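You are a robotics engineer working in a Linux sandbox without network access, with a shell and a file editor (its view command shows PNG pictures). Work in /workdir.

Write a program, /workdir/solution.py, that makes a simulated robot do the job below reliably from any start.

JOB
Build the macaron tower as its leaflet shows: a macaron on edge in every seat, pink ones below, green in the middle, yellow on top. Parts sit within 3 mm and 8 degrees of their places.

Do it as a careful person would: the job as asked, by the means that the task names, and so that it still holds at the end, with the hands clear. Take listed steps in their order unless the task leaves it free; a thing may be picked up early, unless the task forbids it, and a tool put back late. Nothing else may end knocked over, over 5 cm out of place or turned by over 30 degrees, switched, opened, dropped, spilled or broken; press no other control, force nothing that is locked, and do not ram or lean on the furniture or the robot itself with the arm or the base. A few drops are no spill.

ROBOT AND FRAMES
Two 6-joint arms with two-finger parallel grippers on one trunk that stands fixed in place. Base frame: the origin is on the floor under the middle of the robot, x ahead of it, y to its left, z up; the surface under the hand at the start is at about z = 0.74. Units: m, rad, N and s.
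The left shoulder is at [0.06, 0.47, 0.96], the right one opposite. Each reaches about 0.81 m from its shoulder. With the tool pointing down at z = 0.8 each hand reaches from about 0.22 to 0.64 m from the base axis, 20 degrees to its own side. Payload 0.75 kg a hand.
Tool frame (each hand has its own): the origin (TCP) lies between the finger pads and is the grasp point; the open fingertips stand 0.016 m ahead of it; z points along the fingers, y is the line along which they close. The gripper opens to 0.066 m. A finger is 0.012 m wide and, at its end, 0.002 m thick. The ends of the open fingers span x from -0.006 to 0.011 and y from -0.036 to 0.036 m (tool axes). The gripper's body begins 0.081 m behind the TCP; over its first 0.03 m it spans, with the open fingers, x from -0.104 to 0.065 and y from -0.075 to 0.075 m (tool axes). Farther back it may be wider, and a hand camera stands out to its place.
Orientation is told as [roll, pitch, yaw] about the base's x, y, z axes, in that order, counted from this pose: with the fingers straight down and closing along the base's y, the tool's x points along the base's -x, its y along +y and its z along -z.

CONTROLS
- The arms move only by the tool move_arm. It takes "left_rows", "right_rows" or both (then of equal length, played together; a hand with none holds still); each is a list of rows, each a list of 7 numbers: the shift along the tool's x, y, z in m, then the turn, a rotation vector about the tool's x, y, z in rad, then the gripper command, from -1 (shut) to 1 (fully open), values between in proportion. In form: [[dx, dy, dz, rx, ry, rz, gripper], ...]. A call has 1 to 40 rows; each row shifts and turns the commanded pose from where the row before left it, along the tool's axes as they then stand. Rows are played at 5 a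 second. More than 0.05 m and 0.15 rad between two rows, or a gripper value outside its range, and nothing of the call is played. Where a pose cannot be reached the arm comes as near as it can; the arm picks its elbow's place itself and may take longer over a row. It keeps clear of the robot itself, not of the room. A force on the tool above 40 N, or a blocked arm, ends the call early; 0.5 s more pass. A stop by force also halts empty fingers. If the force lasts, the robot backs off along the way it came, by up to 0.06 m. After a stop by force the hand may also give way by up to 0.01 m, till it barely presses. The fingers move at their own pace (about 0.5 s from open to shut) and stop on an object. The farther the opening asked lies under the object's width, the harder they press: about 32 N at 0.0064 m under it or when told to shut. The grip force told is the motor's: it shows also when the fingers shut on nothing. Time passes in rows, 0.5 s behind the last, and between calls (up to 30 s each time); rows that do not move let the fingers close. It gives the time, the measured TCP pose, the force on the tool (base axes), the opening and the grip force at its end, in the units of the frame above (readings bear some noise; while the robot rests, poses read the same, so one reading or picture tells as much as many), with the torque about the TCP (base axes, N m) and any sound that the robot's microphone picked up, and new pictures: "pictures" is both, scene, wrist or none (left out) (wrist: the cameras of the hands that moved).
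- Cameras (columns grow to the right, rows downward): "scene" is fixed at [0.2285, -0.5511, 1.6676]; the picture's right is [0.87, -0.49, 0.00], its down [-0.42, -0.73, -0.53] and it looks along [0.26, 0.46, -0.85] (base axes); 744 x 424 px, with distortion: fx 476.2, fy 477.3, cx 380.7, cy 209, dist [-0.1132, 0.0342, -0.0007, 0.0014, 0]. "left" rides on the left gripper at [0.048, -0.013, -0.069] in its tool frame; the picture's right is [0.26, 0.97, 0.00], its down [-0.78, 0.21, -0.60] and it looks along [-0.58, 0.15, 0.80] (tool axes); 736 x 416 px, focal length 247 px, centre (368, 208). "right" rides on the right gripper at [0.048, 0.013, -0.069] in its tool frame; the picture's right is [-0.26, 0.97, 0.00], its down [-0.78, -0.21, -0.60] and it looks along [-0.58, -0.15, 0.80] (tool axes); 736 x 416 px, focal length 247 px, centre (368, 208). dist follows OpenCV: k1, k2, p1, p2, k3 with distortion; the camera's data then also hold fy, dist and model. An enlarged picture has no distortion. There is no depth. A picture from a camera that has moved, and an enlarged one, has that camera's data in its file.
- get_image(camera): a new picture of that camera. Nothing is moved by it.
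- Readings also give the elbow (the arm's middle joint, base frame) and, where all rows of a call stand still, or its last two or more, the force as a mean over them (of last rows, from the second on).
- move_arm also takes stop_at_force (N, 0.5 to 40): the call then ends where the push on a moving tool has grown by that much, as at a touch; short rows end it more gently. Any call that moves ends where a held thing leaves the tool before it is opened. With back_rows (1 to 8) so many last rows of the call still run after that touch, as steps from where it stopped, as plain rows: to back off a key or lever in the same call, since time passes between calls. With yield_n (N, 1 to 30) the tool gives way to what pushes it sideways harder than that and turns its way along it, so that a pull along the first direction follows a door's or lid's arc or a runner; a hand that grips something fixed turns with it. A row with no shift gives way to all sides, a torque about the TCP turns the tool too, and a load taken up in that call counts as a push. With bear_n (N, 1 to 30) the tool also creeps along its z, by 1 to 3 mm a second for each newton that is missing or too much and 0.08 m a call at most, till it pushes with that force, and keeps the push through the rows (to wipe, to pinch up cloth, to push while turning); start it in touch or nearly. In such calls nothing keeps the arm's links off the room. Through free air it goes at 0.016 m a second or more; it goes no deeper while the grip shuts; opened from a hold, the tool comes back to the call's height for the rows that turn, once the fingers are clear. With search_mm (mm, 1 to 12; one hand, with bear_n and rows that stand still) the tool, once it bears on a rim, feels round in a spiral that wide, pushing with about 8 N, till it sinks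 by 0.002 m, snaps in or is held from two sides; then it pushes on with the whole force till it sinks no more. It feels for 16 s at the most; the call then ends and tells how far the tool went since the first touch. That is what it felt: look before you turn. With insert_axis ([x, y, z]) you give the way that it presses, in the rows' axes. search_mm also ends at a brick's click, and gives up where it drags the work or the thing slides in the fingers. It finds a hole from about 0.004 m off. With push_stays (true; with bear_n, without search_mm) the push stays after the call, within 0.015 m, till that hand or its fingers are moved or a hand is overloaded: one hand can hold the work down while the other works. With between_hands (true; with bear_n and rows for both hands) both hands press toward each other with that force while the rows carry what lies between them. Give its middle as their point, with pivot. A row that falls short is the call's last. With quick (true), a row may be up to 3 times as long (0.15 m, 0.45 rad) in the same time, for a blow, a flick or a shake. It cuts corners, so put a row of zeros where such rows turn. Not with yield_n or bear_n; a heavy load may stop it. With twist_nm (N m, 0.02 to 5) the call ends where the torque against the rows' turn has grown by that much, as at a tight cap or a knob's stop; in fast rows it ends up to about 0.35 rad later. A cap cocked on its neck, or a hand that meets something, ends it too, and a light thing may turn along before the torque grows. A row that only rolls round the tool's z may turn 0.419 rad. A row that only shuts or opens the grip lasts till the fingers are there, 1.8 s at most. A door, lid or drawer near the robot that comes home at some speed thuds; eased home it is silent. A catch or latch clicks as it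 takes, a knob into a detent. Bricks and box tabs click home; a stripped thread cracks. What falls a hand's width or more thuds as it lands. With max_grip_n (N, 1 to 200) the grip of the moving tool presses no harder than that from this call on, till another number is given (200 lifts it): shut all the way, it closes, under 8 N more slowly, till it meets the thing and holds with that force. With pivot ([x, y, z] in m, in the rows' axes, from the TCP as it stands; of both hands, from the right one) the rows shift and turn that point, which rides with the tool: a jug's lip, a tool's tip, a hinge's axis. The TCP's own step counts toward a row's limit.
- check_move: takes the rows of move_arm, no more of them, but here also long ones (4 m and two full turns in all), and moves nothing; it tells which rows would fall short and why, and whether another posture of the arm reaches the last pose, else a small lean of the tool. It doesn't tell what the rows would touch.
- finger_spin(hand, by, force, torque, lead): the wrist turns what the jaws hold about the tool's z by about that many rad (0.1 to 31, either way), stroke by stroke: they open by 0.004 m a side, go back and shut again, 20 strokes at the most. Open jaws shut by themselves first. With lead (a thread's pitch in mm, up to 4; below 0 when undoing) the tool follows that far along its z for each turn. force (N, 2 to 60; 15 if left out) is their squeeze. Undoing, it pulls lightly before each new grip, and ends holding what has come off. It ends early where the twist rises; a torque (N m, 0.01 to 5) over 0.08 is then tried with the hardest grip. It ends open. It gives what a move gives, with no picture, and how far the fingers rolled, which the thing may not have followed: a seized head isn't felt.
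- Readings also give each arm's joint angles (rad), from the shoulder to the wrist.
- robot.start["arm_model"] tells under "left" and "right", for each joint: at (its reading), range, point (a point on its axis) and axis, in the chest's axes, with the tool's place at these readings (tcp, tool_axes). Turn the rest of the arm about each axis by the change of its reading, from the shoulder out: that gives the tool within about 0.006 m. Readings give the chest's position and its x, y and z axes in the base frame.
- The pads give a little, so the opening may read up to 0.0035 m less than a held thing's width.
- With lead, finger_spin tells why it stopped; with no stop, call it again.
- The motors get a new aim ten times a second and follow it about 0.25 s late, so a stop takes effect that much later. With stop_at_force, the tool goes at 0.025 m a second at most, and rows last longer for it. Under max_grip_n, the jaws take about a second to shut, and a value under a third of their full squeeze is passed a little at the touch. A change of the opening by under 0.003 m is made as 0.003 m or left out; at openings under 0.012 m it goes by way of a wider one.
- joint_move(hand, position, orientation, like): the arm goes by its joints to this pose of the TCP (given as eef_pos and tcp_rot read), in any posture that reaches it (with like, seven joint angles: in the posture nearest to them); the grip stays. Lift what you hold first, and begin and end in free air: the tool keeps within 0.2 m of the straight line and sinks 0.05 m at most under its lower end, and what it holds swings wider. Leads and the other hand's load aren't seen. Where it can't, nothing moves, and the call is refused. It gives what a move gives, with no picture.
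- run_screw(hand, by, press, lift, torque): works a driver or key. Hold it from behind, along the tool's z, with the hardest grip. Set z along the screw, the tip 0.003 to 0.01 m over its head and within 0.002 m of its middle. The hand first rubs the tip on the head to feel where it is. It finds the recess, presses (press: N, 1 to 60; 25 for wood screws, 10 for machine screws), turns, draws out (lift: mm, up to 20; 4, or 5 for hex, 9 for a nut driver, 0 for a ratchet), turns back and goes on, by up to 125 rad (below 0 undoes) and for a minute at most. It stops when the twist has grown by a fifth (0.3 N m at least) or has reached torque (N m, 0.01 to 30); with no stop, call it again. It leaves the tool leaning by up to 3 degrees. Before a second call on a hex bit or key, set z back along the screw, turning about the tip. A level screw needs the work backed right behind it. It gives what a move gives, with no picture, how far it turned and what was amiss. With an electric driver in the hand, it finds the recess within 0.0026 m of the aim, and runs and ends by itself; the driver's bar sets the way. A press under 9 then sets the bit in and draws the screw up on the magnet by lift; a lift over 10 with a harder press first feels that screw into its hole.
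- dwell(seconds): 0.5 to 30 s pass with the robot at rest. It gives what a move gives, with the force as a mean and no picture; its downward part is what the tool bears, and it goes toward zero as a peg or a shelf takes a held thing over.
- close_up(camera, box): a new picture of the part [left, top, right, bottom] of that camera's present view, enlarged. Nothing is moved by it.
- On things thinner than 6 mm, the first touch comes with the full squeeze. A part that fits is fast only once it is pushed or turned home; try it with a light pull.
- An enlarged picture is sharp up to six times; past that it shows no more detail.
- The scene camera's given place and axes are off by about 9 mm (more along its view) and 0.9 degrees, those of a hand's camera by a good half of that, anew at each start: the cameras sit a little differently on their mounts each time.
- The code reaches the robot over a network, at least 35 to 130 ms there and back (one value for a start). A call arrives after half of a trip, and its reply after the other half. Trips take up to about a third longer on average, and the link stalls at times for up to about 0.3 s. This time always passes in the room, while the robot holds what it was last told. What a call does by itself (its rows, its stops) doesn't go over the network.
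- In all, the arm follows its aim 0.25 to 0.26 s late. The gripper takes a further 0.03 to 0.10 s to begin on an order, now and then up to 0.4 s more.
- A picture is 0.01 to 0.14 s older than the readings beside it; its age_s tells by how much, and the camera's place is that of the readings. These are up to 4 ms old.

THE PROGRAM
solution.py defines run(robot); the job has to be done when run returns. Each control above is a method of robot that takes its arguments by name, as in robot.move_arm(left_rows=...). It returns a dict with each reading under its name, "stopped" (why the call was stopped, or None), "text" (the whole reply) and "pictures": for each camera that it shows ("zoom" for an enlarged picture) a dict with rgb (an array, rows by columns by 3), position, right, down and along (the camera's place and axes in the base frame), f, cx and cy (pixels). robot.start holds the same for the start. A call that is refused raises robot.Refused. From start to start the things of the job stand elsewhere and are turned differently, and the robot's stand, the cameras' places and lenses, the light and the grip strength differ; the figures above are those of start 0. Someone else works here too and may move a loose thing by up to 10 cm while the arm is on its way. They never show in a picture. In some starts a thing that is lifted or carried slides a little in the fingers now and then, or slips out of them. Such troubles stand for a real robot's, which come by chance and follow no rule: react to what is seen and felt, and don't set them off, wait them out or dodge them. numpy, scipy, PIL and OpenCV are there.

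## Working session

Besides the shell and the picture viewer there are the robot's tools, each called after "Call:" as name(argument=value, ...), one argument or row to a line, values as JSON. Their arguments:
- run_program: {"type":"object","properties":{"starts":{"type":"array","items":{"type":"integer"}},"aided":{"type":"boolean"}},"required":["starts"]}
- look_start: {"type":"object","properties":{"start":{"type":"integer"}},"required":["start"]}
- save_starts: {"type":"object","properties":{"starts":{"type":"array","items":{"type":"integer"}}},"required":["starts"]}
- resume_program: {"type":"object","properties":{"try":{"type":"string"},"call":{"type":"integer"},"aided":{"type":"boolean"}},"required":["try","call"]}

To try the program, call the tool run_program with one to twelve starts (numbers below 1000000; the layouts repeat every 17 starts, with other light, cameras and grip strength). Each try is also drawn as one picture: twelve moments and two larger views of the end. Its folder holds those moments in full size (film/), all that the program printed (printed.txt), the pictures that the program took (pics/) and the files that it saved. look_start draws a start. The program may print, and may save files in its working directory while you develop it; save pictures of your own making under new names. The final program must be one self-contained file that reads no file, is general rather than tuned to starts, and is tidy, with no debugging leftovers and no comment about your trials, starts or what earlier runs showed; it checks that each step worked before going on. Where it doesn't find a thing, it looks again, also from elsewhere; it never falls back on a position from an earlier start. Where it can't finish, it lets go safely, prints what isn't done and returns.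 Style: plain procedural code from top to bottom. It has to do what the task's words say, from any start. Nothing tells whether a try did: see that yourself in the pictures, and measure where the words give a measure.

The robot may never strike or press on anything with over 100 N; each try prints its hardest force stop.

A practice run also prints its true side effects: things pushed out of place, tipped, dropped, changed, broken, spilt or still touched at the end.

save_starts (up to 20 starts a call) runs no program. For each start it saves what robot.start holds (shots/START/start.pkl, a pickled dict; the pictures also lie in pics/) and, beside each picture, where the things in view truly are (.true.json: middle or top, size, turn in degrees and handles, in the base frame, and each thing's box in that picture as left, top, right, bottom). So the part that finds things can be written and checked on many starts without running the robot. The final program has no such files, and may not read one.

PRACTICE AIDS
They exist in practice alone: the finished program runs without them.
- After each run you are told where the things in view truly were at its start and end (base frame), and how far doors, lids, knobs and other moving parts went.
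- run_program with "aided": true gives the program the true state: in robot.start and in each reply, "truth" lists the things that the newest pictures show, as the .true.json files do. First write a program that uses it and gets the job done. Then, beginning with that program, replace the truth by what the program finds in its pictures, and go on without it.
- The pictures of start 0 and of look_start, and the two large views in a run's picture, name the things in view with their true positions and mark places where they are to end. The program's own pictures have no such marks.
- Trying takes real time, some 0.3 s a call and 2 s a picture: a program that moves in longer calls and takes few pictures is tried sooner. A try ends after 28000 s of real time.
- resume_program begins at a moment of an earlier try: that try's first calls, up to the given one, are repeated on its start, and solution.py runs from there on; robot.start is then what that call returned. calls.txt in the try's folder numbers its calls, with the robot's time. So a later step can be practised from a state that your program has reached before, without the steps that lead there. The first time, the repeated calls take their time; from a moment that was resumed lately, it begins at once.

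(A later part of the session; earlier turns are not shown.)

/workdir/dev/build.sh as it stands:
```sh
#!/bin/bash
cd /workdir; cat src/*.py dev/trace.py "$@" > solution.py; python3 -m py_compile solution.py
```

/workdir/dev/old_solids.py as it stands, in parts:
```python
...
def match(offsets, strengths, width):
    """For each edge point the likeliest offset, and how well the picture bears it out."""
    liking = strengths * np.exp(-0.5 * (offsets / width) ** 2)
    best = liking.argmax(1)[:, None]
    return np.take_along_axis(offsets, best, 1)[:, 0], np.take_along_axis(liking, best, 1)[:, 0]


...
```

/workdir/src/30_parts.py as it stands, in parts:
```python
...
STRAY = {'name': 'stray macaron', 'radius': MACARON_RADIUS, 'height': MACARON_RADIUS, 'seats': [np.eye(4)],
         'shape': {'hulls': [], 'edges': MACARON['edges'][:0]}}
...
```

Call:
run_program(
  starts=[7,9,14,15],
  aided=true,
)

```text
start 7: the program ran to its end; ended at 1199 s after 689 calls; force stops 0; side effects: none; picture: runs/024_start7/film.png
truly, at the start (base frame, m): tower base middle [0.414, -0.11, 0.78], turned 168.0 degrees; middle tier middle [0.699, 0.169, 0.774], turned -66.0 degrees; top tier middle [0.68, -0.373, 0.779], turned 78.0 degrees; macaron middle [0.462, 0.228, 0.768], turned 179.0 degrees; macaron middle [0.46, 0.124, 0.768], turned 179.0 degrees; macaron middle [0.507, 0.175, 0.768], turned 179.0 degrees; macaron middle [0.554, 0.226, 0.768], turned 179.0 degrees; macaron middle [0.553, 0.174, 0.768], turned 179.0 degrees; macaron middle [0.397, -0.346, 0.768], turned -176.0 degrees; macaron middle [0.439, -0.29, 0.768], turned -176.0 degrees; macaron middle [0.447, -0.394, 0.768], turned -176.0 degrees; macaron middle [0.493, -0.391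, 0.768], turned -176.0 degrees; macaron middle [0.461, 0.176, 0.768], turned 179.0 degrees; macaron middle [0.506, 0.123, 0.768], turned 179.0 degrees; macaron middle [0.552, 0.122, 0.768], turned 179.0 degrees; macaron middle [0.394, -0.294, 0.768], turned -176.0 degrees
truly, at the end (base frame, m): tower base middle [0.336, -0.009, 0.78], turned 170.0 degrees; middle tier middle [0.699, 0.169, 0.774], turned -66.0 degrees; top tier middle [0.681, -0.373, 0.779], turned 78.0 degrees; macaron middle [0.349, 0.067, 0.778], turned 80.0 degrees; macaron middle [0.35, -0.086, 0.779], turned 17.0 degrees; macaron middle [0.297, 0.058, 0.778], turned 120.0 degrees; macaron middle [0.396, 0.041, 0.779], turned 46.0 degrees; macaron middle [0.396, -0.059, 0.779], turned -130.0 degrees; macaron middle [0.298, -0.077, 0.779], turned -171.0 degrees; macaron middle [0.414, -0.009, 0.779], turned 23.0 degrees; macaron middle [0.264, -0.036, 0.778], turned -160.0 degrees; macaron middle [0.292, -0.284, 0.761], turned 19.0 degrees; macaron middle [0.461, 0.176, 0.768], turned -1.0 degrees; macaron middle [0.506, 0.123, 0.768], turned -1.0 degrees; macaron middle [0.552, 0.122, 0.768], turned -1.0 degrees; macaron middle [0.394, -0.294, 0.768], turned -175.0 degrees
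'b 0.6/80', 'b 1.1/80', 'b 1.3/80', 'b 1.5/80', 'b 1.8/80']
 501  899s STRAY? [ 0.551 -0.152  0.747] [-0.105 -0.017  0.994] -0.005452 0.7918 0 v175
 519  934s !!! None ['heard: thud'] 
 519  934s DROP 10 12 [ 0.504 -0.148  0.894] 
 520  938s PUT FAILED 0 [504.4 -148.5 893.7 | -61.5 168.4 0.2] 
 520  938s LOST [ 0.505 -0.148  0.864] 
   TRUE macarons 13 ['?? [0.385, -0.244, 0.751] 157.0 tilt 180', 'b 0.6/80', 'b 0.6/80', 'b 0.6/80', 'b 0.6/80', 'b 1.1/80', 'b 1.3/80', 'b 1.5/80', 'b 1.8/80']
 527  942s STRAY? [ 0.473 -0.262  0.796] [-0.238  0.337  0.911] 0.001866 0.1097 0.06002 v181
 528  942s STRAY? [ 0.485 -0.264  0.752] [0. 0. 1.] -0.01132 0 0 v182
 531  952s STRAY? [ 0.448 -0.274  0.752] [0. 0. 1.] -0.00736 0 0 v187
 532  952s STRAY? [ 0.477 -0.273  0.752] [0. 0. 1.] -0.01122 0 0 v188
 533  952s STRAY? [ 0.451 -0.274  0.773] [-1.    -0.019 -0.01 ] -0.005217 0.1362 0 v189
 538  968s STRAY? [ 0.386 -0.246  0.75 ] [-0. -0.  1.] -0.001071 0.8374 0.767 v196
 580 1033s LOST [ 0.504 -0.147  0.772] 
   TRUE macarons 13 ['?? [0.499, -0.151, 0.751] 76.0 tilt 180', 'b 0.6/80', 'b 0.6/80', 'b 0.6/80', 'b 0.6/80', 'b 1.1/80', 'b 1.3/80', 'b 1.5/80', 'b 1.8/80']
 587 1038s STRAY? [ 0.498 -0.146  0.758] [0. 0. 1.] 0.006514 0.7844 0.7826 v208
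 601 1069s !!! stopped in row 3 (right hand): the held thing left the tool; the commanded pose is now the measured one ['stopped in row 3 (right hand): the held thing left the tool; the commanded pose is now the measured one'] 
 601 1069s LOST [ 0.507 -0.148  0.769] 
   TRUE macarons 13 ['?? [0.508, -0.146, 0.751] 75.0 tilt 180', 'b 0.6/80', 'b 0.6/80', 'b 0.6/80', 'b 0.6/80', 'b 1.1/80', 'b 1.3/80', 'b 1.5/80', 'b 1.8/80']
 610 1077s STRAY? [ 0.508 -0.151  0.75 ] [-0.154 -0.067  0.986] -0.003283 0.8241 0 v214
 651 1142s LOST [ 0.557 -0.145  0.777] 
   TRUE macarons 13 ['?? [0.55, -0.149, 0.751] -75.0 tilt 180', 'b 0.6/80', 'b 0.6/80', 'b 0.6/80', 'b 0.6/80', 'b 1.1/80', 'b 1.3/80', 'b 1.5/80', 'b 1.8/80']
 658 1146s STRAY? [ 0.55  -0.154  0.747] [-0.106 -0.013  0.994] -0.005467 0.7651 0 v223
 684 1192s !!! None ['heard: thud'] 
 684 1192s DROP 13 14 [ 0.504 -0.148  0.889] 
 685 1195s PUT FAILED 0 [503.1 -148.2 888.9 | -61.7 169.1 0.0] 
 686 1199s END 
   TRUE macarons 13 ['?? [0.292, -0.284, 0.761] 19.0 tilt 90', 'b 0.6/80', 'b 0.6/80', 'b 0.6/80', 'b 0.6/80', 'b 1.1/80', 'b 1.3/80', 'b 1.5/80', 'b 1.8/80']
Not done: the pink macarons, the middle tier, the green macarons, the top tier, the yellow macarons.
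real 1381 s, cpu 371 s

start 9: the program ran to its end; ended at 1863 s after 1002 calls; force stops 0; side effects: tower green6 is still touched; picture: runs/024_start9/film.png
truly, at the start (base frame, m): tower base middle [0.606, 0.098, 0.78], turned 168.0 degrees; middle tier middle [0.758, 0.41, 0.774], turned -95.0 degrees; top tier middle [0.663, -0.217, 0.779], turned -7.0 degrees; macaron middle [0.483, 0.384, 0.768], turned -178.0 degrees; macaron middle [0.486, 0.28, 0.768], turned -178.0 degrees; macaron middle [0.53, 0.334, 0.768], turned -178.0 degrees; macaron middle [0.575, 0.387, 0.768], turned -178.0 degrees; macaron middle [0.576, 0.335, 0.768], turned -178.0 degrees; macaron middle [0.38, -0.138, 0.768], turned 176.0 degrees; macaron middle [0.43, -0.09, 0.768], turned 176.0 degrees; macaron middle [0.422, -0.194, 0.768], turned 176.0 degrees; macaron middle [0.468, -0.197, 0.768], turned 176.0 degrees; macaron middle [0.484, 0.332, 0.768], turned -178.0 degrees; macaron middle [0.532, 0.282, 0.768], turned -178.0 degrees; macaron middle [0.578, 0.283, 0.768], turned -178.0 degrees; macaron middle [0.384, -0.086, 0.768], turned 176.0 degrees
truly, at the end (base frame, m): tower base middle [0.345, 0.072, 0.78], turned 178.0 degrees; middle tier middle [0.344, 0.072, 0.842], turned -62.0 degrees; top tier middle [0.663, -0.217, 0.779], turned -7.0 degrees; macaron middle [0.298, 0.133, 0.778], turned 129.0 degrees; macaron middle [0.348, 0.15, 0.779], turned 91.0 degrees; macaron middle [0.397, 0.129, 0.778], turned 151.0 degrees; macaron middle [0.423, 0.083, 0.779], turned -37.0 degrees; macaron middle [0.268, 0.089, 0.779], turned 168.0 degrees; macaron middle [0.276, 0.036, 0.779], turned 153.0 degrees; macaron middle [0.319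, 0.119, 0.834], turned 24.0 degrees; macaron middle [0.373, 0.117, 0.834], turned -39.0 degrees; macaron middle [0.291, 0.074, 0.835], turned 121.0 degrees; macaron middle [0.398, 0.07, 0.835], turned -86.0 degrees; macaron middle [0.186, -0.531, 0.761], turned 84.0 degrees; macaron middle [0.529, 0.386, 0.768], turned -178.0 degrees; macaron middle [0.375, -0.192, 0.768], turned -163.0 degrees
> [0.35, 0.071, 0.844] -63.0 8
 882      MOVED middle tier [0.35, 0.071, 0.844] -62.0 -> [0.345, 0.072, 0.842] -63.0 0
 885 1589s BADLY SEATED middle tier 5 
 885 1589s LOST [0.391 0.076 0.858] 
   TRUE macarons 13 ['?? [0.406, 0.07, 0.837] 153.0 tilt 157', 'b 0.5/80', 'b 0.6/80', 'b 0.8/80', 'b 0.9/80', 'b 1.0/80', 'b 1.5/80', 'b 1.6/80', 'm 0.8/80', 'm 1.0/80', 'm 1.7/80', 'm 1.7/80']
 893 1602s STRAY? [0.404 0.07  0.835] [-0.411 -0.025  0.911] -0.0007079 0.7831 0.5401 v273
 955 1729s !!! None ['heard: thud'] 
 955 1729s DROP 12 29 [ 0.407 -0.061  0.948] 
 956 1733s PUT FAILED 0 [406.6 -61.5 947.9 | 39.2 173.3 -7.0] 
 956 1733s LOST [ 0.407 -0.064  0.918] 
   TRUE macarons 13 ['?? [0.186, -0.531, 0.761] 83.0 tilt 87', 'b 0.5/80', 'b 0.6/80', 'b 1.0/80', 'b 1.4/80', 'b 1.5/80', 'b 1.6/80', 'm 0.7/80', 'm 1.3/80', 'm 1.3/80', 'm 1.3/80', 'm 1.5/80']
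 963 1739s STRAY? [ 0.33  -0.028  0.758] [0.064 0.958 0.281] -0.005876 0.2559 0 v292
 964 1739s STRAY? [ 0.366 -0.022  0.8  ] [-0.034 -0.211  0.977] -0.006482 0.033 0 v293
 967 1751s STRAY? [ 0.35  -0.035  0.789] [-0.005  0.669  0.743] -0.004385 0.08182 0 v298
 968 1751s STRAY? [ 0.371 -0.029  0.802] [ 0.12  -0.62   0.775] 0.004522 0.06729 0 v299
 971 1764s STRAY? [ 0.281 -0.006  0.755] [0.508 0.685 0.523] -0.006323 0.335 0 v303
 972 1764s STRAY? [ 0.36  -0.023  0.773] [-0.428  0.817  0.387] -0.006703 0.2288 0 v304
 977 1783s STRAY? [0.389 0.148 0.752] [-0.374 -0.45   0.811] -0.00645 0.0883 0 v309
 980 1794s STRAY? [0.284 0.149 0.765] [ 0.587 -0.798  0.133] -0.006674 0.7702 0 v313
 984 1809s TAKE FAILED 
 984 1809s LOST [0.281 0.201 0.922] 
   TRUE macarons 16 ['?? [0.186, -0.531, 0.761] 84.0 tilt 88', 'b 0.5/80', 'b 0.6/80', 'b 0.8/80', 'b 0.9/80', 'b 1.0/80', 'b 1.0/80', 'b 1.4/80', 'b 1.5/80', 'b 1.6/80', 'm 0.7/80', 'm 1.3/80', 'm 1.3/80', 'm 1.3/80', 'm 1.5/80']
 991 1818s STRAY? [0.283 0.149 0.765] [ 0.517 -0.658  0.547] -0.006492 0.2365 0 v319
 994 1827s STRAY? [0.254 0.13  0.785] [ 0.757 -0.251  0.604] 0.0006134 0.2897 0.06367 v323
 995 1827s STRAY? [0.368 0.163 0.772] [-0.451 -0.783  0.428] -0.003285 0.2026 0 v324
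 998 1839s STRAY? [0.283 0.149 0.767] [ 0.588 -0.796  0.142] -0.006719 0.734 0 v328
 999 1862s END 
   TRUE macarons 15 ['?? [0.186, -0.531, 0.761] 84.0 tilt 88', 'b 0.5/80', 'b 0.6/80', 'b 0.8/80', 'b 0.9/80', 'b 1.0/80', 'b 1.5/80', 'b 1.6/80', 'm 0.7/80', 'm 1.3/80', 'm 1.3/80', 'm 1.3/80', 'm 1.5/80']
Not done: the green macarons, the top tier, the yellow macarons.
real 2154 s, cpu 575 s

start 14: the program ran to its end; ended at 1387 s after 751 calls; force stops 0; side effects: none; picture: runs/024_start14/film.png
truly, at the start (base frame, m): tower base middle [0.513, 0.128, 0.78], turned -105.0 degrees; middle tier middle [0.727, 0.387, 0.774], turned 101.0 degrees; top tier middle [0.613, -0.158, 0.779], turned 1.0 degrees; macaron middle [0.444, 0.44, 0.768], turned 172.0 degrees; macaron middle [0.43, 0.337, 0.768], turned 172.0 degrees; macaron middle [0.482, 0.382, 0.768], turned 172.0 degrees; macaron middle [0.535, 0.428, 0.768], turned 172.0 degrees; macaron middle [0.528, 0.376, 0.768], turned 172.0 degrees; macaron middle [0.413, -0.134, 0.768], turned -173.0 degrees; macaron middle [0.452, -0.076, 0.768], turned -173.0 degrees; macaron middle [0.465, -0.18, 0.768], turned -173.0 degrees; macaron middle [0.51, -0.174, 0.768], turned -173.0 degrees; macaron middle [0.437, 0.388, 0.768], turned 172.0 degrees; macaron middle [0.475, 0.331, 0.768], turned 172.0 degrees; macaron middle [0.521, 0.325, 0.768], turned 172.0 degrees; macaron middle [0.406, -0.082, 0.768], turned -173.0 degrees
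truly, at the end (base frame, m): tower base middle [0.341, 0.075, 0.78], turned -110.0 degrees; middle tier middle [0.341, 0.075, 0.842], turned 127.0 degrees; top tier middle [0.34, 0.074, 0.903], turned 8.0 degrees; macaron middle [0.302, 0.142, 0.779], turned 95.0 degrees; macaron middle [0.354, 0.151, 0.779], turned -26.0 degrees; macaron middle [0.4, 0.125, 0.778], turned 40.0 degrees; macaron middle [0.418, 0.075, 0.778], turned -3.0 degrees; macaron middle [0.268, 0.102, 0.778], turned 160.0 degrees; macaron middle [0.302, 0.008, 0.778], turned -120.0 degrees; macaron middle [0.268, 0.049, 0.778], turned -98.0 degrees; macaron middle [0.4, 0.025, 0.779], turned -55.0 degrees; macaron middle [0.362, 0.124, 0.834], turned 65.0 degrees; macaron middle [0.308, 0.118, 0.834], turned 124.0 degrees; macaron middle [0.394, 0.081, 0.835], turned -45.0 degrees; macaron middle [0.32, 0.026, 0.835], turned -126.0 degrees; macaron middle [0.287, 0.068, 0.834], turned 125.0 degrees
  42      MOVED tower base [0.513, 0.128, 0.78] -105.0 -> [0.346, 0.078, 0.78] -110.0 0
  43      MOVED tower base [0.346, 0.078, 0.78] -110.0 -> [0.341, 0.075, 0.78] -110.0 0
  63  155s DROP 6 31 [0.424 0.292 0.89 ] 
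  64  158s PUT FAILED 0 [424.6 292.9 889.7 | -72.0 -163.6 -2.7] 
  64  158s LOST [0.424 0.294 0.86 ] 
   TRUE macarons 13 ['?? [0.397, 0.193, 0.751] 64.0 tilt 180']
  71  164s STRAY? [0.395 0.192 0.751] [ 0. -0.  1.] -0.0006637 0.7839 0.6769 v017
 280  517s BADLY SEATED base 5 
 280  517s LOST [0.286 0.009 0.799] 
   TRUE macarons 14 ['b 0.8/80', 'b 0.9/80', 'b 0.9/80', 'b 1.0/80', 'b 1.3/80', 'b 1.6/80', 'b 2.7/62']
 288  531s STRAY? [0.302 0.008 0.78 ] [-0.456 -0.743  0.49 ] 0.0001734 0.7539 0.4456 v081
 308  580s !!! None ['heard: thud'] 
 308  580s DROP 6 13 [0.277 0.035 0.889] 
 309  584s PUT FAILED 0 [277.0 35.7 890.2 | -50.0 171.8 -6.8] 
 309  584s LOST [0.278 0.034 0.86 ] 
   TRUE macarons 13 ['b 0.8/80', 'b 0.9/80', 'b 0.9/80', 'b 1.0/80', 'b 1.2/80', 'b 1.3/80', 'b 1.6/80']
 316  590s STRAY? [0.267 0.048 0.778] [-0.927 -0.317  0.199] 5.744e-06 0.7736 0.35 v090
 408      MOVED middle tier [0.728, 0.387, 0.817] 101.0 -> [0.345, 0.074, 0.873] 127.0 1
 506      MOVED middle tier [0.341, 0.075, 0.842] 128.0 -> [0.343, 0.078, 0.843] 128.0 6
 629      MOVED top tier [0.615, -0.157, 0.822] 1.0 -> [0.342, 0.065, 0.937] 7.0 2
 631      MOVED top tier [0.342, 0.065, 0.937] 7.0 -> [0.338, 0.076, 0.923] 7.0 1
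 633      MOVED top tier [0.341, 0.074, 0.917] 6.0 -> [0.338, 0.077, 0.925] 7.0 1
 638      MOVED top tier [0.341, 0.074, 0.919] 6.0 -> [0.337, 0.076, 0.922] 7.0 1
 645      MOVED top tier [0.341, 0.075, 0.922] 6.0 -> [0.337, 0.077, 0.923] 7.0 1
 646      MOVED top tier [0.337, 0.077, 0.923] 7.0 -> [0.339, 0.073, 0.914] 7.0 0
 647      MOVED top tier [0.339, 0.073, 0.914] 7.0 -> [0.337, 0.077, 0.923] 7.0 1
 648      MOVED top tier [0.337, 0.077, 0.923] 7.0 -> [0.342, 0.075, 0.919] 7.0 1
 649      MOVED top tier [0.342, 0.075, 0.919] 7.0 -> [0.337, 0.076, 0.922] 7.0 1
 739      MOVED top tier [0.341, 0.075, 0.903] 7.0 -> [0.337, 0.073, 0.904] 7.0 6
 740      MOVED top tier [0.337, 0.073, 0.904] 7.0 -> [0.34, 0.074, 0.903] 8.0 0
 748 1386s END 
   TRUE macarons 15 ['b 0.9/80', 'b 1.0/80', 'b 1.1/80', 'b 1.2/80', 'b 1.2/80', 'b 1.3/80', 'b 1.5/80', 'b 1.6/80', 'm 0.6/80', 'm 0.7/80', 'm 1.2/80', 'm 1.3/80', 'm 1.3/80', 't 0.7/80', 't 1.3/80']
The tower is built.
real 1613 s, cpu 342 s

start 15: the program ran to its end; ended at 1165 s after 669 calls; force stops 0; side effects: none; picture: runs/024_start15/film.png
truly, at the start (base frame, m): tower base middle [0.498, 0.001, 0.78], turned -79.0 degrees; middle tier middle [0.625, 0.284, 0.774], turned 35.0 degrees; top tier middle [0.637, -0.263, 0.779], turned 15.0 degrees; macaron middle [0.384, 0.335, 0.768], turned 158.0 degrees; macaron middle [0.346, 0.239, 0.768], turned 158.0 degrees; macaron middle [0.408, 0.27, 0.768], turned 158.0 degrees; macaron middle [0.47, 0.301, 0.768], turned 158.0 degrees; macaron middle [0.45, 0.253, 0.768], turned 158.0 degrees; macaron middle [0.424, -0.24, 0.768], turned 169.0 degrees; macaron middle [0.479, -0.198, 0.768], turned 169.0 degrees; macaron middle [0.459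, -0.3, 0.768], turned 169.0 degrees; macaron middle [0.504, -0.309, 0.768], turned 169.0 degrees; macaron middle [0.365, 0.287, 0.768], turned 158.0 degrees; macaron middle [0.388, 0.222, 0.768], turned 158.0 degrees; macaron middle [0.431, 0.204, 0.768], turned 158.0 degrees; macaron middle [0.434, -0.189, 0.768], turned 169.0 degrees
truly, at the end (base frame, m): tower base middle [0.341, -0.001, 0.78], turned -79.0 degrees; middle tier middle [0.625, 0.284, 0.774], turned 35.0 degrees; top tier middle [0.637, -0.263, 0.779], turned 15.0 degrees; macaron middle [0.312, 0.071, 0.778], turned 111.0 degrees; macaron middle [0.365, 0.072, 0.778], turned 71.0 degrees; macaron middle [0.407, 0.039, 0.778], turned 31.0 degrees; macaron middle [0.417, -0.013, 0.779], turned 10.0 degrees; macaron middle [0.272, 0.036, 0.779], turned 151.0 degrees; macaron middle [0.343, -0.079, 0.778], turned -89.0 degrees; macaron middle [0.292, -0.062, 0.778], turned -132.0 degrees; macaron middle [0.392, -0.06, 0.779], turned 54.0 degrees; macaron middle [0.365, 0.287, 0.768], turned 158.0 degrees; macaron middle [0.389, 0.222, 0.768], turned 158.0 degrees; macaron middle [0.431, 0.205, 0.768], turned 158.0 degrees; macaron middle [0.434, -0.189, 0.768], turned -159.0 degrees; macaron middle [0.469, -0.249, 0.768], turned 178.0 degrees
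0.249, 0.751] -18.0 tilt 180', 'b 0.6/80', 'b 0.7/80', 'b 1.0/80', 'b 1.2/80', 'b 1.4/80', 'b 1.6/80', 'b 1.6/80', 'b 2.0/80']
 557  927s STRAY? [ 0.303 -0.254  0.753] [-0. -0.  1.] 0.001745 0.8437 0.775 v136
 586  982s LOST [ 0.562 -0.044  0.771] 
   TRUE macarons 13 ['?? [0.553, -0.05, 0.751] -135.0 tilt 180', 'b 0.7/80', 'b 1.0/80', 'b 1.2/80', 'b 1.4/80', 'b 1.6/80', 'b 2.0/80']
 593  987s STRAY? [ 0.549 -0.052  0.753] [-0.375 -0.22   0.901] -0.003875 0.8082 0 v145
 621 1039s !!! None ['heard: thud'] 
 621 1039s DROP 16 17 [ 0.307 -0.247  0.894] 
 622 1043s PUT FAILED 0 [305.2 -247.4 893.1 | -61.4 168.3 0.9] 
 622 1043s LOST [ 0.305 -0.247  0.863] 
   TRUE macarons 13 ['?? [0.178, -0.355, 0.751] -121.0 tilt 180', 'b 0.7/80', 'b 1.0/80', 'b 1.2/80', 'b 1.4/80', 'b 1.6/80', 'b 1.6/80', 'b 2.0/80']
 629 1048s STRAY? [ 0.488 -0.18   0.761] [0.129 0.889 0.44 ] -0.003456 0.2614 0.1137 v152
 630 1048s STRAY? [ 0.423 -0.242  0.762] [-0.067  0.857  0.511] -0.002117 0.2246 0.09893 v153
 637 1068s STRAY? [ 0.474 -0.201  0.78 ] [-0.323 -0.325  0.889] 0.004372 0.2497 0.1733 v163
 638 1068s STRAY? [ 0.417 -0.251  0.774] [0.082 0.829 0.554] 0.001318 0.241 0.1158 v164
 639 1068s STRAY? [ 0.448 -0.46   0.748] [-0.131 -0.086  0.988] -0.00549 0.05082 0 v165
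 640 1068s STRAY? [ 0.421 -0.425  0.767] [-0.995 -0.054 -0.088] 0.005976 0.249 0.04909 v166
 643 1084s STRAY? [ 0.442 -0.255  0.752] [-0.252  0.195  0.948] -0.002581 0.2055 0 v171
 644 1084s STRAY? [ 0.48  -0.186  0.786] [-0.844  0.203  0.496] 0.002487 0.1725 0.1212 v172
 645 1084s STRAY? [ 0.434 -0.177  0.807] [0.093 0.9   0.425] 0.004511 0.1767 0.03557 v173
 650 1103s STRAY? [ 0.442 -0.342  0.79 ] [0.152 0.852 0.502] 0.006962 0.4422 0 v177
 651 1103s STRAY? [ 0.395 -0.447  0.755] [-0.876 -0.481  0.049] -0.00595 0.06504 0.05791 v178
 654 1112s STRAY? [ 0.503 -0.316  0.752] [0.144 0.577 0.804] -0.00654 0.3819 0 v182
 655 1112s STRAY? [ 0.592 -0.487  0.759] [-0.98  -0.053 -0.193] -0.002343 0.1364 0.04699 v183
 656 1112s STRAY? [ 0.509 -0.297  0.757] [ 0. -0.  1.] -0.0008849 0.1069 0.09789 v184
 657 1112s STRAY? [ 0.661 -0.498  0.77 ] [-0.586  0.487  0.648] 0.01027 0.1183 0 v185
 665 1141s STRAY? [ 0.785 -0.104  0.759] [0.84  0.262 0.475] -0.002108 0.5659 0.4616 v193
 666 1165s END 
   TRUE macarons 13 ['b 0.6/80', 'b 0.7/80', 'b 1.0/80', 'b 1.2/80', 'b 1.4/80', 'b 1.6/80', 'b 1.6/80', 'b 2.0/80']
Not done: the pink macarons, the middle tier, the green macarons, the top tier, the yellow macarons.
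real 1335 s, cpu 331 s
```

```bash
cd /workdir; cat > dev/ev.sh <<'EOF'
#!/bin/bash
# ev.sh RUN : the troubles of a run, briefly
awk '/ plan /{plan=$0} / target /{t=$0; if (plan !~ /plan (left|right) 0 0\./ && plan !~ /plan (left|right) [5-8] 1\./) print t} / plan /{if ($0 !~ /plan (left|right) 0 0\./ && $0 !~ /plan (left|right) [5-8] 1\./) print} /DROP|BADLY|BLOCKED|TAKE FAILED|TIER FAILED|left the tool|out of reach|force/{print substr($0,1,130)} /PUT FAILED/{if ($5>0) print} /TRUE mac/{ if (match($0,/\?\?[^\x27]*/)) print "        ", substr($0,RSTART,RLENGTH)} /STRAY\?/{ n=NF; if ($(n-2)>0.45) print}' /workdir/runs/$1/log.txt | cut -c1-140
EOF
chmod +x dev/ev.sh; dev/ev.sh 024_start7; echo; dev/ev.sh 024_start15
```

```text
  63  147s DROP 8 11 [0.346 0.044 0.891] 
         ?? [0.342, 0.071, 0.788] -85.0 tilt 80
  71  155s STRAY? [0.341 0.077 0.789] [-0.981 -0.005  0.195] 0.001477 0.6584 0.3348 v017
  71  155s plan right 0 1.329 
  90  201s target base 6 0.5187 
 184  351s DROP 9 15 [0.404 0.039 0.89 ] 
         ?? [0.611, -0.47, 0.751] -17.0 tilt 0
 243  507s STRAY? [ 0.608 -0.471  0.751] [-0. -0.  1.] -0.0007055 0.8065 0.7107 v110
 243  507s plan right 2 2.719 
 261  544s target base 7 1.554 
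 417  780s DROP 14 21 [ 0.335 -0.028  0.888] 
         ?? [0.455, -0.19, 0.751] -144.0 tilt 180
 425  787s STRAY? [ 0.451 -0.193  0.751] [-0.  0.  1.] -0.0001385 0.6761 0.6766 v157
 425  787s plan right 12 2.754 
 443  823s target stray macaron 0 1.895 
         ?? [0.501, -0.148, 0.751] 134.0 tilt 180
 461  844s STRAY? [ 0.499 -0.143  0.76 ] [-0. -0.  1.] 0.008476 0.7951 0.7807 v167
 461  844s plan right 1 3.069 
 479  876s target stray macaron 0 2.24 
         ?? [0.55, -0.146, 0.751] 134.0 tilt 180
 501  899s STRAY? [ 0.551 -0.152  0.747] [-0.105 -0.017  0.994] -0.005452 0.7918 0 v175
 501  899s plan right 12 3.324 
 517  929s target stray macaron 0 2.495 
 519  934s DROP 10 12 [ 0.504 -0.148  0.894] 
         ?? [0.385, -0.244, 0.751] 157.0 tilt 180
 538  968s STRAY? [ 0.386 -0.246  0.75 ] [-0. -0.  1.] -0.001071 0.8374 0.767 v196
 538  968s plan right 12 3.624 
 555 1004s target stray macaron 0 2.796 
         ?? [0.499, -0.151, 0.751] 76.0 tilt 180
 587 1038s STRAY? [ 0.498 -0.146  0.758] [0. 0. 1.] 0.006514 0.7844 0.7826 v208
 587 1038s plan right 1 4.023 
 601 1069s !!! stopped in row 3 (right hand): the held thing left the tool; the commanded pose is now the measured one ['stopped i
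         ?? [0.508, -0.146, 0.751] 75.0 tilt 180
 610 1077s STRAY? [ 0.508 -0.151  0.75 ] [-0.154 -0.067  0.986] -0.003283 0.8241 0 v214
 610 1077s plan right 1 4.297 
 629 1114s target stray macaron 0 3.439 
         ?? [0.55, -0.149, 0.751] -75.0 tilt 180
 658 1146s STRAY? [ 0.55  -0.154  0.747] [-0.106 -0.013  0.994] -0.005467 0.7651 0 v223
 658 1146s plan right 12 4.542 
 682 1186s target stray macaron 0 3.695 
 684 1192s DROP 13 14 [ 0.504 -0.148  0.889] 
         ?? [0.292, -0.284, 0.761] 19.0 tilt 90

 258  459s DROP 25 27 [ 0.299 -0.051  0.889] 
         ?? [0.305, -0.014, 0.766] -89.0 tilt 180
 266  468s STRAY? [ 0.306 -0.018  0.765] [0. 0. 1.] -0.001377 0.7297 0.6951 v066
 266  468s plan right 12 2.836 
 282  512s target stray macaron 0 1.908 
         ?? [0.302, -0.237, 0.751] -110.0 tilt 180
 311  548s STRAY? [ 0.302 -0.24   0.753] [0. 0. 1.] 0.001265 0.8072 0.7585 v077
 311  548s plan right 10 2.919 
 325  581s target base 7 1.682 
 392  688s DROP 10 23 [ 0.427 -0.142  0.888] 
         ?? [0.576, -0.126, 0.751] -71.0 tilt 180
 400  695s STRAY? [ 0.578 -0.123  0.747] [0.017 0.039 0.999] -0.004579 0.7421 0 v102
 400  695s plan right 11 3.013 
 427  743s target stray macaron 0 1.934 
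         ?? [0.299, -0.254, 0.751] 91.0 tilt 180
 449  770s STRAY? [ 0.299 -0.258  0.753] [0. 0. 1.] 0.001388 0.7976 0.7517 v114
 449  770s plan right 2 3.469 
 465  805s target stray macaron 0 2.368 
         ?? [0.548, -0.05, 0.751] -29.0 tilt 180
 507  850s STRAY? [ 0.545 -0.052  0.752] [-0.365 -0.214  0.906] -0.003741 0.8145 0 v126
 507  850s plan right 12 3.421 
 533  895s target stray macaron 0 2.514 
 535  900s PUT FAILED 0.0409 [306.0 -246.0 891.9 | -60.9 168.2 0.9] 
 535  900s target stray macaron 0 2.514 
         ?? [0.303, -0.249, 0.751] -18.0 tilt 180
 557  927s STRAY? [ 0.303 -0.254  0.753] [-0. -0.  1.] 0.001745 0.8437 0.775 v136
 557  927s plan right 2 4.069 
 573  963s target stray macaron 0 2.968 
         ?? [0.553, -0.05, 0.751] -135.0 tilt 180
 593  987s STRAY? [ 0.549 -0.052  0.753] [-0.375 -0.22   0.901] -0.003875 0.8082 0 v145
 593  987s plan right 12 4.033 
 619 1032s target stray macaron 0 3.114 
 621 1039s DROP 16 17 [ 0.307 -0.247  0.894] 
         ?? [0.178, -0.355, 0.751] -121.0 tilt 180
 665 1141s STRAY? [ 0.785 -0.104  0.759] [0.84  0.262 0.475] -0.002108 0.5659 0.4616 v193
 665 1141s plan left 0 inf 
```

```bash
cd /workdir && dev/ev.sh 024_start9; echo; dev/ev.sh 024_start14
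```

```text
 122  258s DROP 12 15 [0.384 0.109 0.89 ] 
         ?? [0.386, 0.082, 0.766] 176.0 tilt 180
 130  266s STRAY? [0.383 0.084 0.767] [-0.  0.  1.] 0.0007116 0.8138 0.7215 v034
 130  266s plan left 10 2.459 
 148  311s target base 0 1.09 
 245  465s DROP 5 12 [ 0.376 -0.057  0.891] 
 253  474s STRAY? [ 0.378 -0.158  0.769] [-0.045 -0.417  0.908] 0.0006972 0.7024 0.5671 v066
 253  474s plan right 9 2.247 
 275  518s target base 6 0.8837 
 338  615s DROP 1 23 [ 0.426 -0.089  0.886] 
 346  625s STRAY? [ 0.427 -0.087  0.769] [-0.202 -0.856  0.476] 0.0003743 0.7381 0.4673 v092
 346  625s plan left 0 1.629 
 373  674s target base 4 0.5382 
 400  718s DROP 9 17 [ 0.418 -0.048  0.885] 
 408  726s STRAY? [ 0.425 -0.096  0.773] [-0.313 -0.053  0.948] 0.00148 0.8648 0.6124 v111
 408  726s plan right 3 3.364 
 412  744s TAKE FAILED 
 419  753s STRAY? [ 0.426 -0.097  0.769] [0.016 0.366 0.931] 0.001582 0.6974 0.4779 v118
 419  753s plan right 3 3.416 
 445  805s STRAY? [ 0.426 -0.098  0.772] [-0.247 -0.04   0.968] 0.001103 0.7829 0.6438 v127
 445  805s plan right 3 3.631 
 449  823s TAKE FAILED 
 456  832s STRAY? [ 0.425 -0.097  0.769] [0.035 0.375 0.927] 0.001494 0.6899 0.5095 v135
 456  832s plan right 3 3.368 
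 482  884s STRAY? [ 0.426 -0.098  0.773] [-0.232 -0.03   0.972] 0.00228 0.8062 0.6438 v145
 482  884s plan right 3 3.519 
 511  932s TAKE FAILED 
         ?? [0.367, -0.085, 0.769] -90.0 tilt 0
 518  942s STRAY? [ 0.426 -0.098  0.773] [-0.151  0.031  0.988] 0.003115 0.8492 0.6496 v160
 518  942s plan right 3 3.358 
 541  989s target base 7 2.155 
 646 1180s DROP 15 29 [0.415 0.191 0.945] 
         ?? [0.413, 0.262, 0.761] -69.0 tilt 90
 654 1189s STRAY? [0.415 0.263 0.763] [-0.939 -0.343  0.016] 0.002102 0.7799 0.2164 v207
 713 1295s DROP 7 17 [0.462 0.176 0.948] 
         ?? [0.587, 0.081, 0.751] -163.0 tilt 180
 721 1302s STRAY? [0.586 0.078 0.75 ] [ 0. -0.  1.] -0.001434 0.6981 0.6941 v225
 721 1302s plan left 2 2.164 
 740 1336s target middle tier 0 1.118 
 793 1418s plan right 0 1.024 
         ?? [0.306, -0.083, 0.751] -91.0 tilt 180
 825 1477s STRAY? [ 0.304 -0.085  0.752] [ 0. -0.  1.] 0.0005612 0.8211 0.8021 v250
 825 1477s plan right 2 2.253 
 844 1520s target middle tier 4 1.124 
 856 1542s plan right 0 1.441 
 868 1565s target middle tier 5 1.148 
 885 1589s BADLY SEATED middle tier 5 
         ?? [0.406, 0.07, 0.837] 153.0 tilt 157
 893 1602s STRAY? [0.404 0.07  0.835] [-0.411 -0.025  0.911] -0.0007079 0.7831 0.5401 v273
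 893 1602s plan left 8 2.233 
 920 1663s target middle tier 5 0.73 
 955 1729s DROP 12 29 [ 0.407 -0.061  0.948] 
         ?? [0.186, -0.531, 0.761] 83.0 tilt 87
 980 1794s STRAY? [0.284 0.149 0.765] [ 0.587 -0.798  0.133] -0.006674 0.7702 0 v313
 980 1794s plan left 7 3.497 
 984 1809s TAKE FAILED 
         ?? [0.186, -0.531, 0.761] 84.0 tilt 88
 998 1839s STRAY? [0.283 0.149 0.767] [ 0.588 -0.796  0.142] -0.006719 0.734 0 v328
 998 1839s plan left 0 inf 
         ?? [0.186, -0.531, 0.761] 84.0 tilt 88

  63  155s DROP 6 31 [0.424 0.292 0.89 ] 
         ?? [0.397, 0.193, 0.751] 64.0 tilt 180
  71  164s STRAY? [0.395 0.192 0.751] [ 0. -0.  1.] -0.0006637 0.7839 0.6769 v017
  71  164s plan left 3 2.278 
  89  206s target base 1 0.9721 
 280  517s BADLY SEATED base 5 
 288  531s STRAY? [0.302 0.008 0.78 ] [-0.456 -0.743  0.49 ] 0.0001734 0.7539 0.4456 v081
 308  580s DROP 6 13 [0.277 0.035 0.889] 
 316  590s STRAY? [0.267 0.048 0.778] [-0.927 -0.317  0.199] 5.744e-06 0.7736 0.35 v090
 573 1034s plan right 0 1.041 
 586 1055s target middle tier 3 0.7445 
```

```bash
cd /workdir && ls && ls src dev runs | head -150 && wc -l src/*.py && cat dev/build.sh
```

```text
__pycache__
bak
dev
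pics
runs
shots
solution.py
src
start0
dev:
an6.py
an6_2.pkl
an7.py
ba.py
ba2.pkl
ba2.py
ba3.pkl
ba3.py
ba4.py
ba5.py
ba6.py
ba_poses.pkl
balib.py
build.sh
ck.py
common.py
crop.py
e1.py
e10.py
e11.py
e2.py
e3.py
e4.py
e5.py
e6.py
e7.py
e8.py
e9.py
ev.sh
fin0.py
fin1.py
fin2.pkl
fin2.py
fin3.py
fin4.py
fit0.py
held_data.py
layouts.py
lib0.py
m1.jpg
mont.py
old_solids.py
resume.sh
show.py
stats.py
stress.py
t_held.py
t_held2.py
t_loc.py
t_mac.py
t_mac2.py
t_plan.py
t_scene.py
t_seat.py
t_tint.py
t_truth.py
trace.py

runs:
002_start1
003_start3
004_start2
005_start3
006_start3
007_start3
008_start3
009_start2
010_start4
010_start5
011_start4
012_start4
013_start4
014_start4
015_start4
016_start4
017_start4
018_start4
019_start1
019_start2
019_start3
019_start4
019_start5
019_start6
020_start4
021_start0
021_start1
021_start2
021_start3
022_start10
022_start11
022_start12
022_start13
022_start14
022_start15
022_start4
022_start5
022_start6
022_start7
022_start8
022_start9
023_start10
023_start14
023_start7
023_start9
024_start14
024_start15
024_start7
024_start9

src:
10_math.py
20_solids.py
25_search.py
30_parts.py
40_arm.py
50_seeing.py
55_colours.py
58_reaching.py
60_macarons.py
70_tiers.py
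90_run.py
   64 src/10_math.py
  185 src/20_solids.py
   61 src/25_search.py
   88 src/30_parts.py
  196 src/40_arm.py
  222 src/50_seeing.py
  192 src/55_colours.py
   95 src/58_reaching.py
  161 src/60_macarons.py
  161 src/70_tiers.py
   77 src/90_run.py
 1502 total
#!/bin/bash
cd /workdir; cat src/*.py dev/trace.py "$@" > solution.py; python3 -m py_compile solution.py
```

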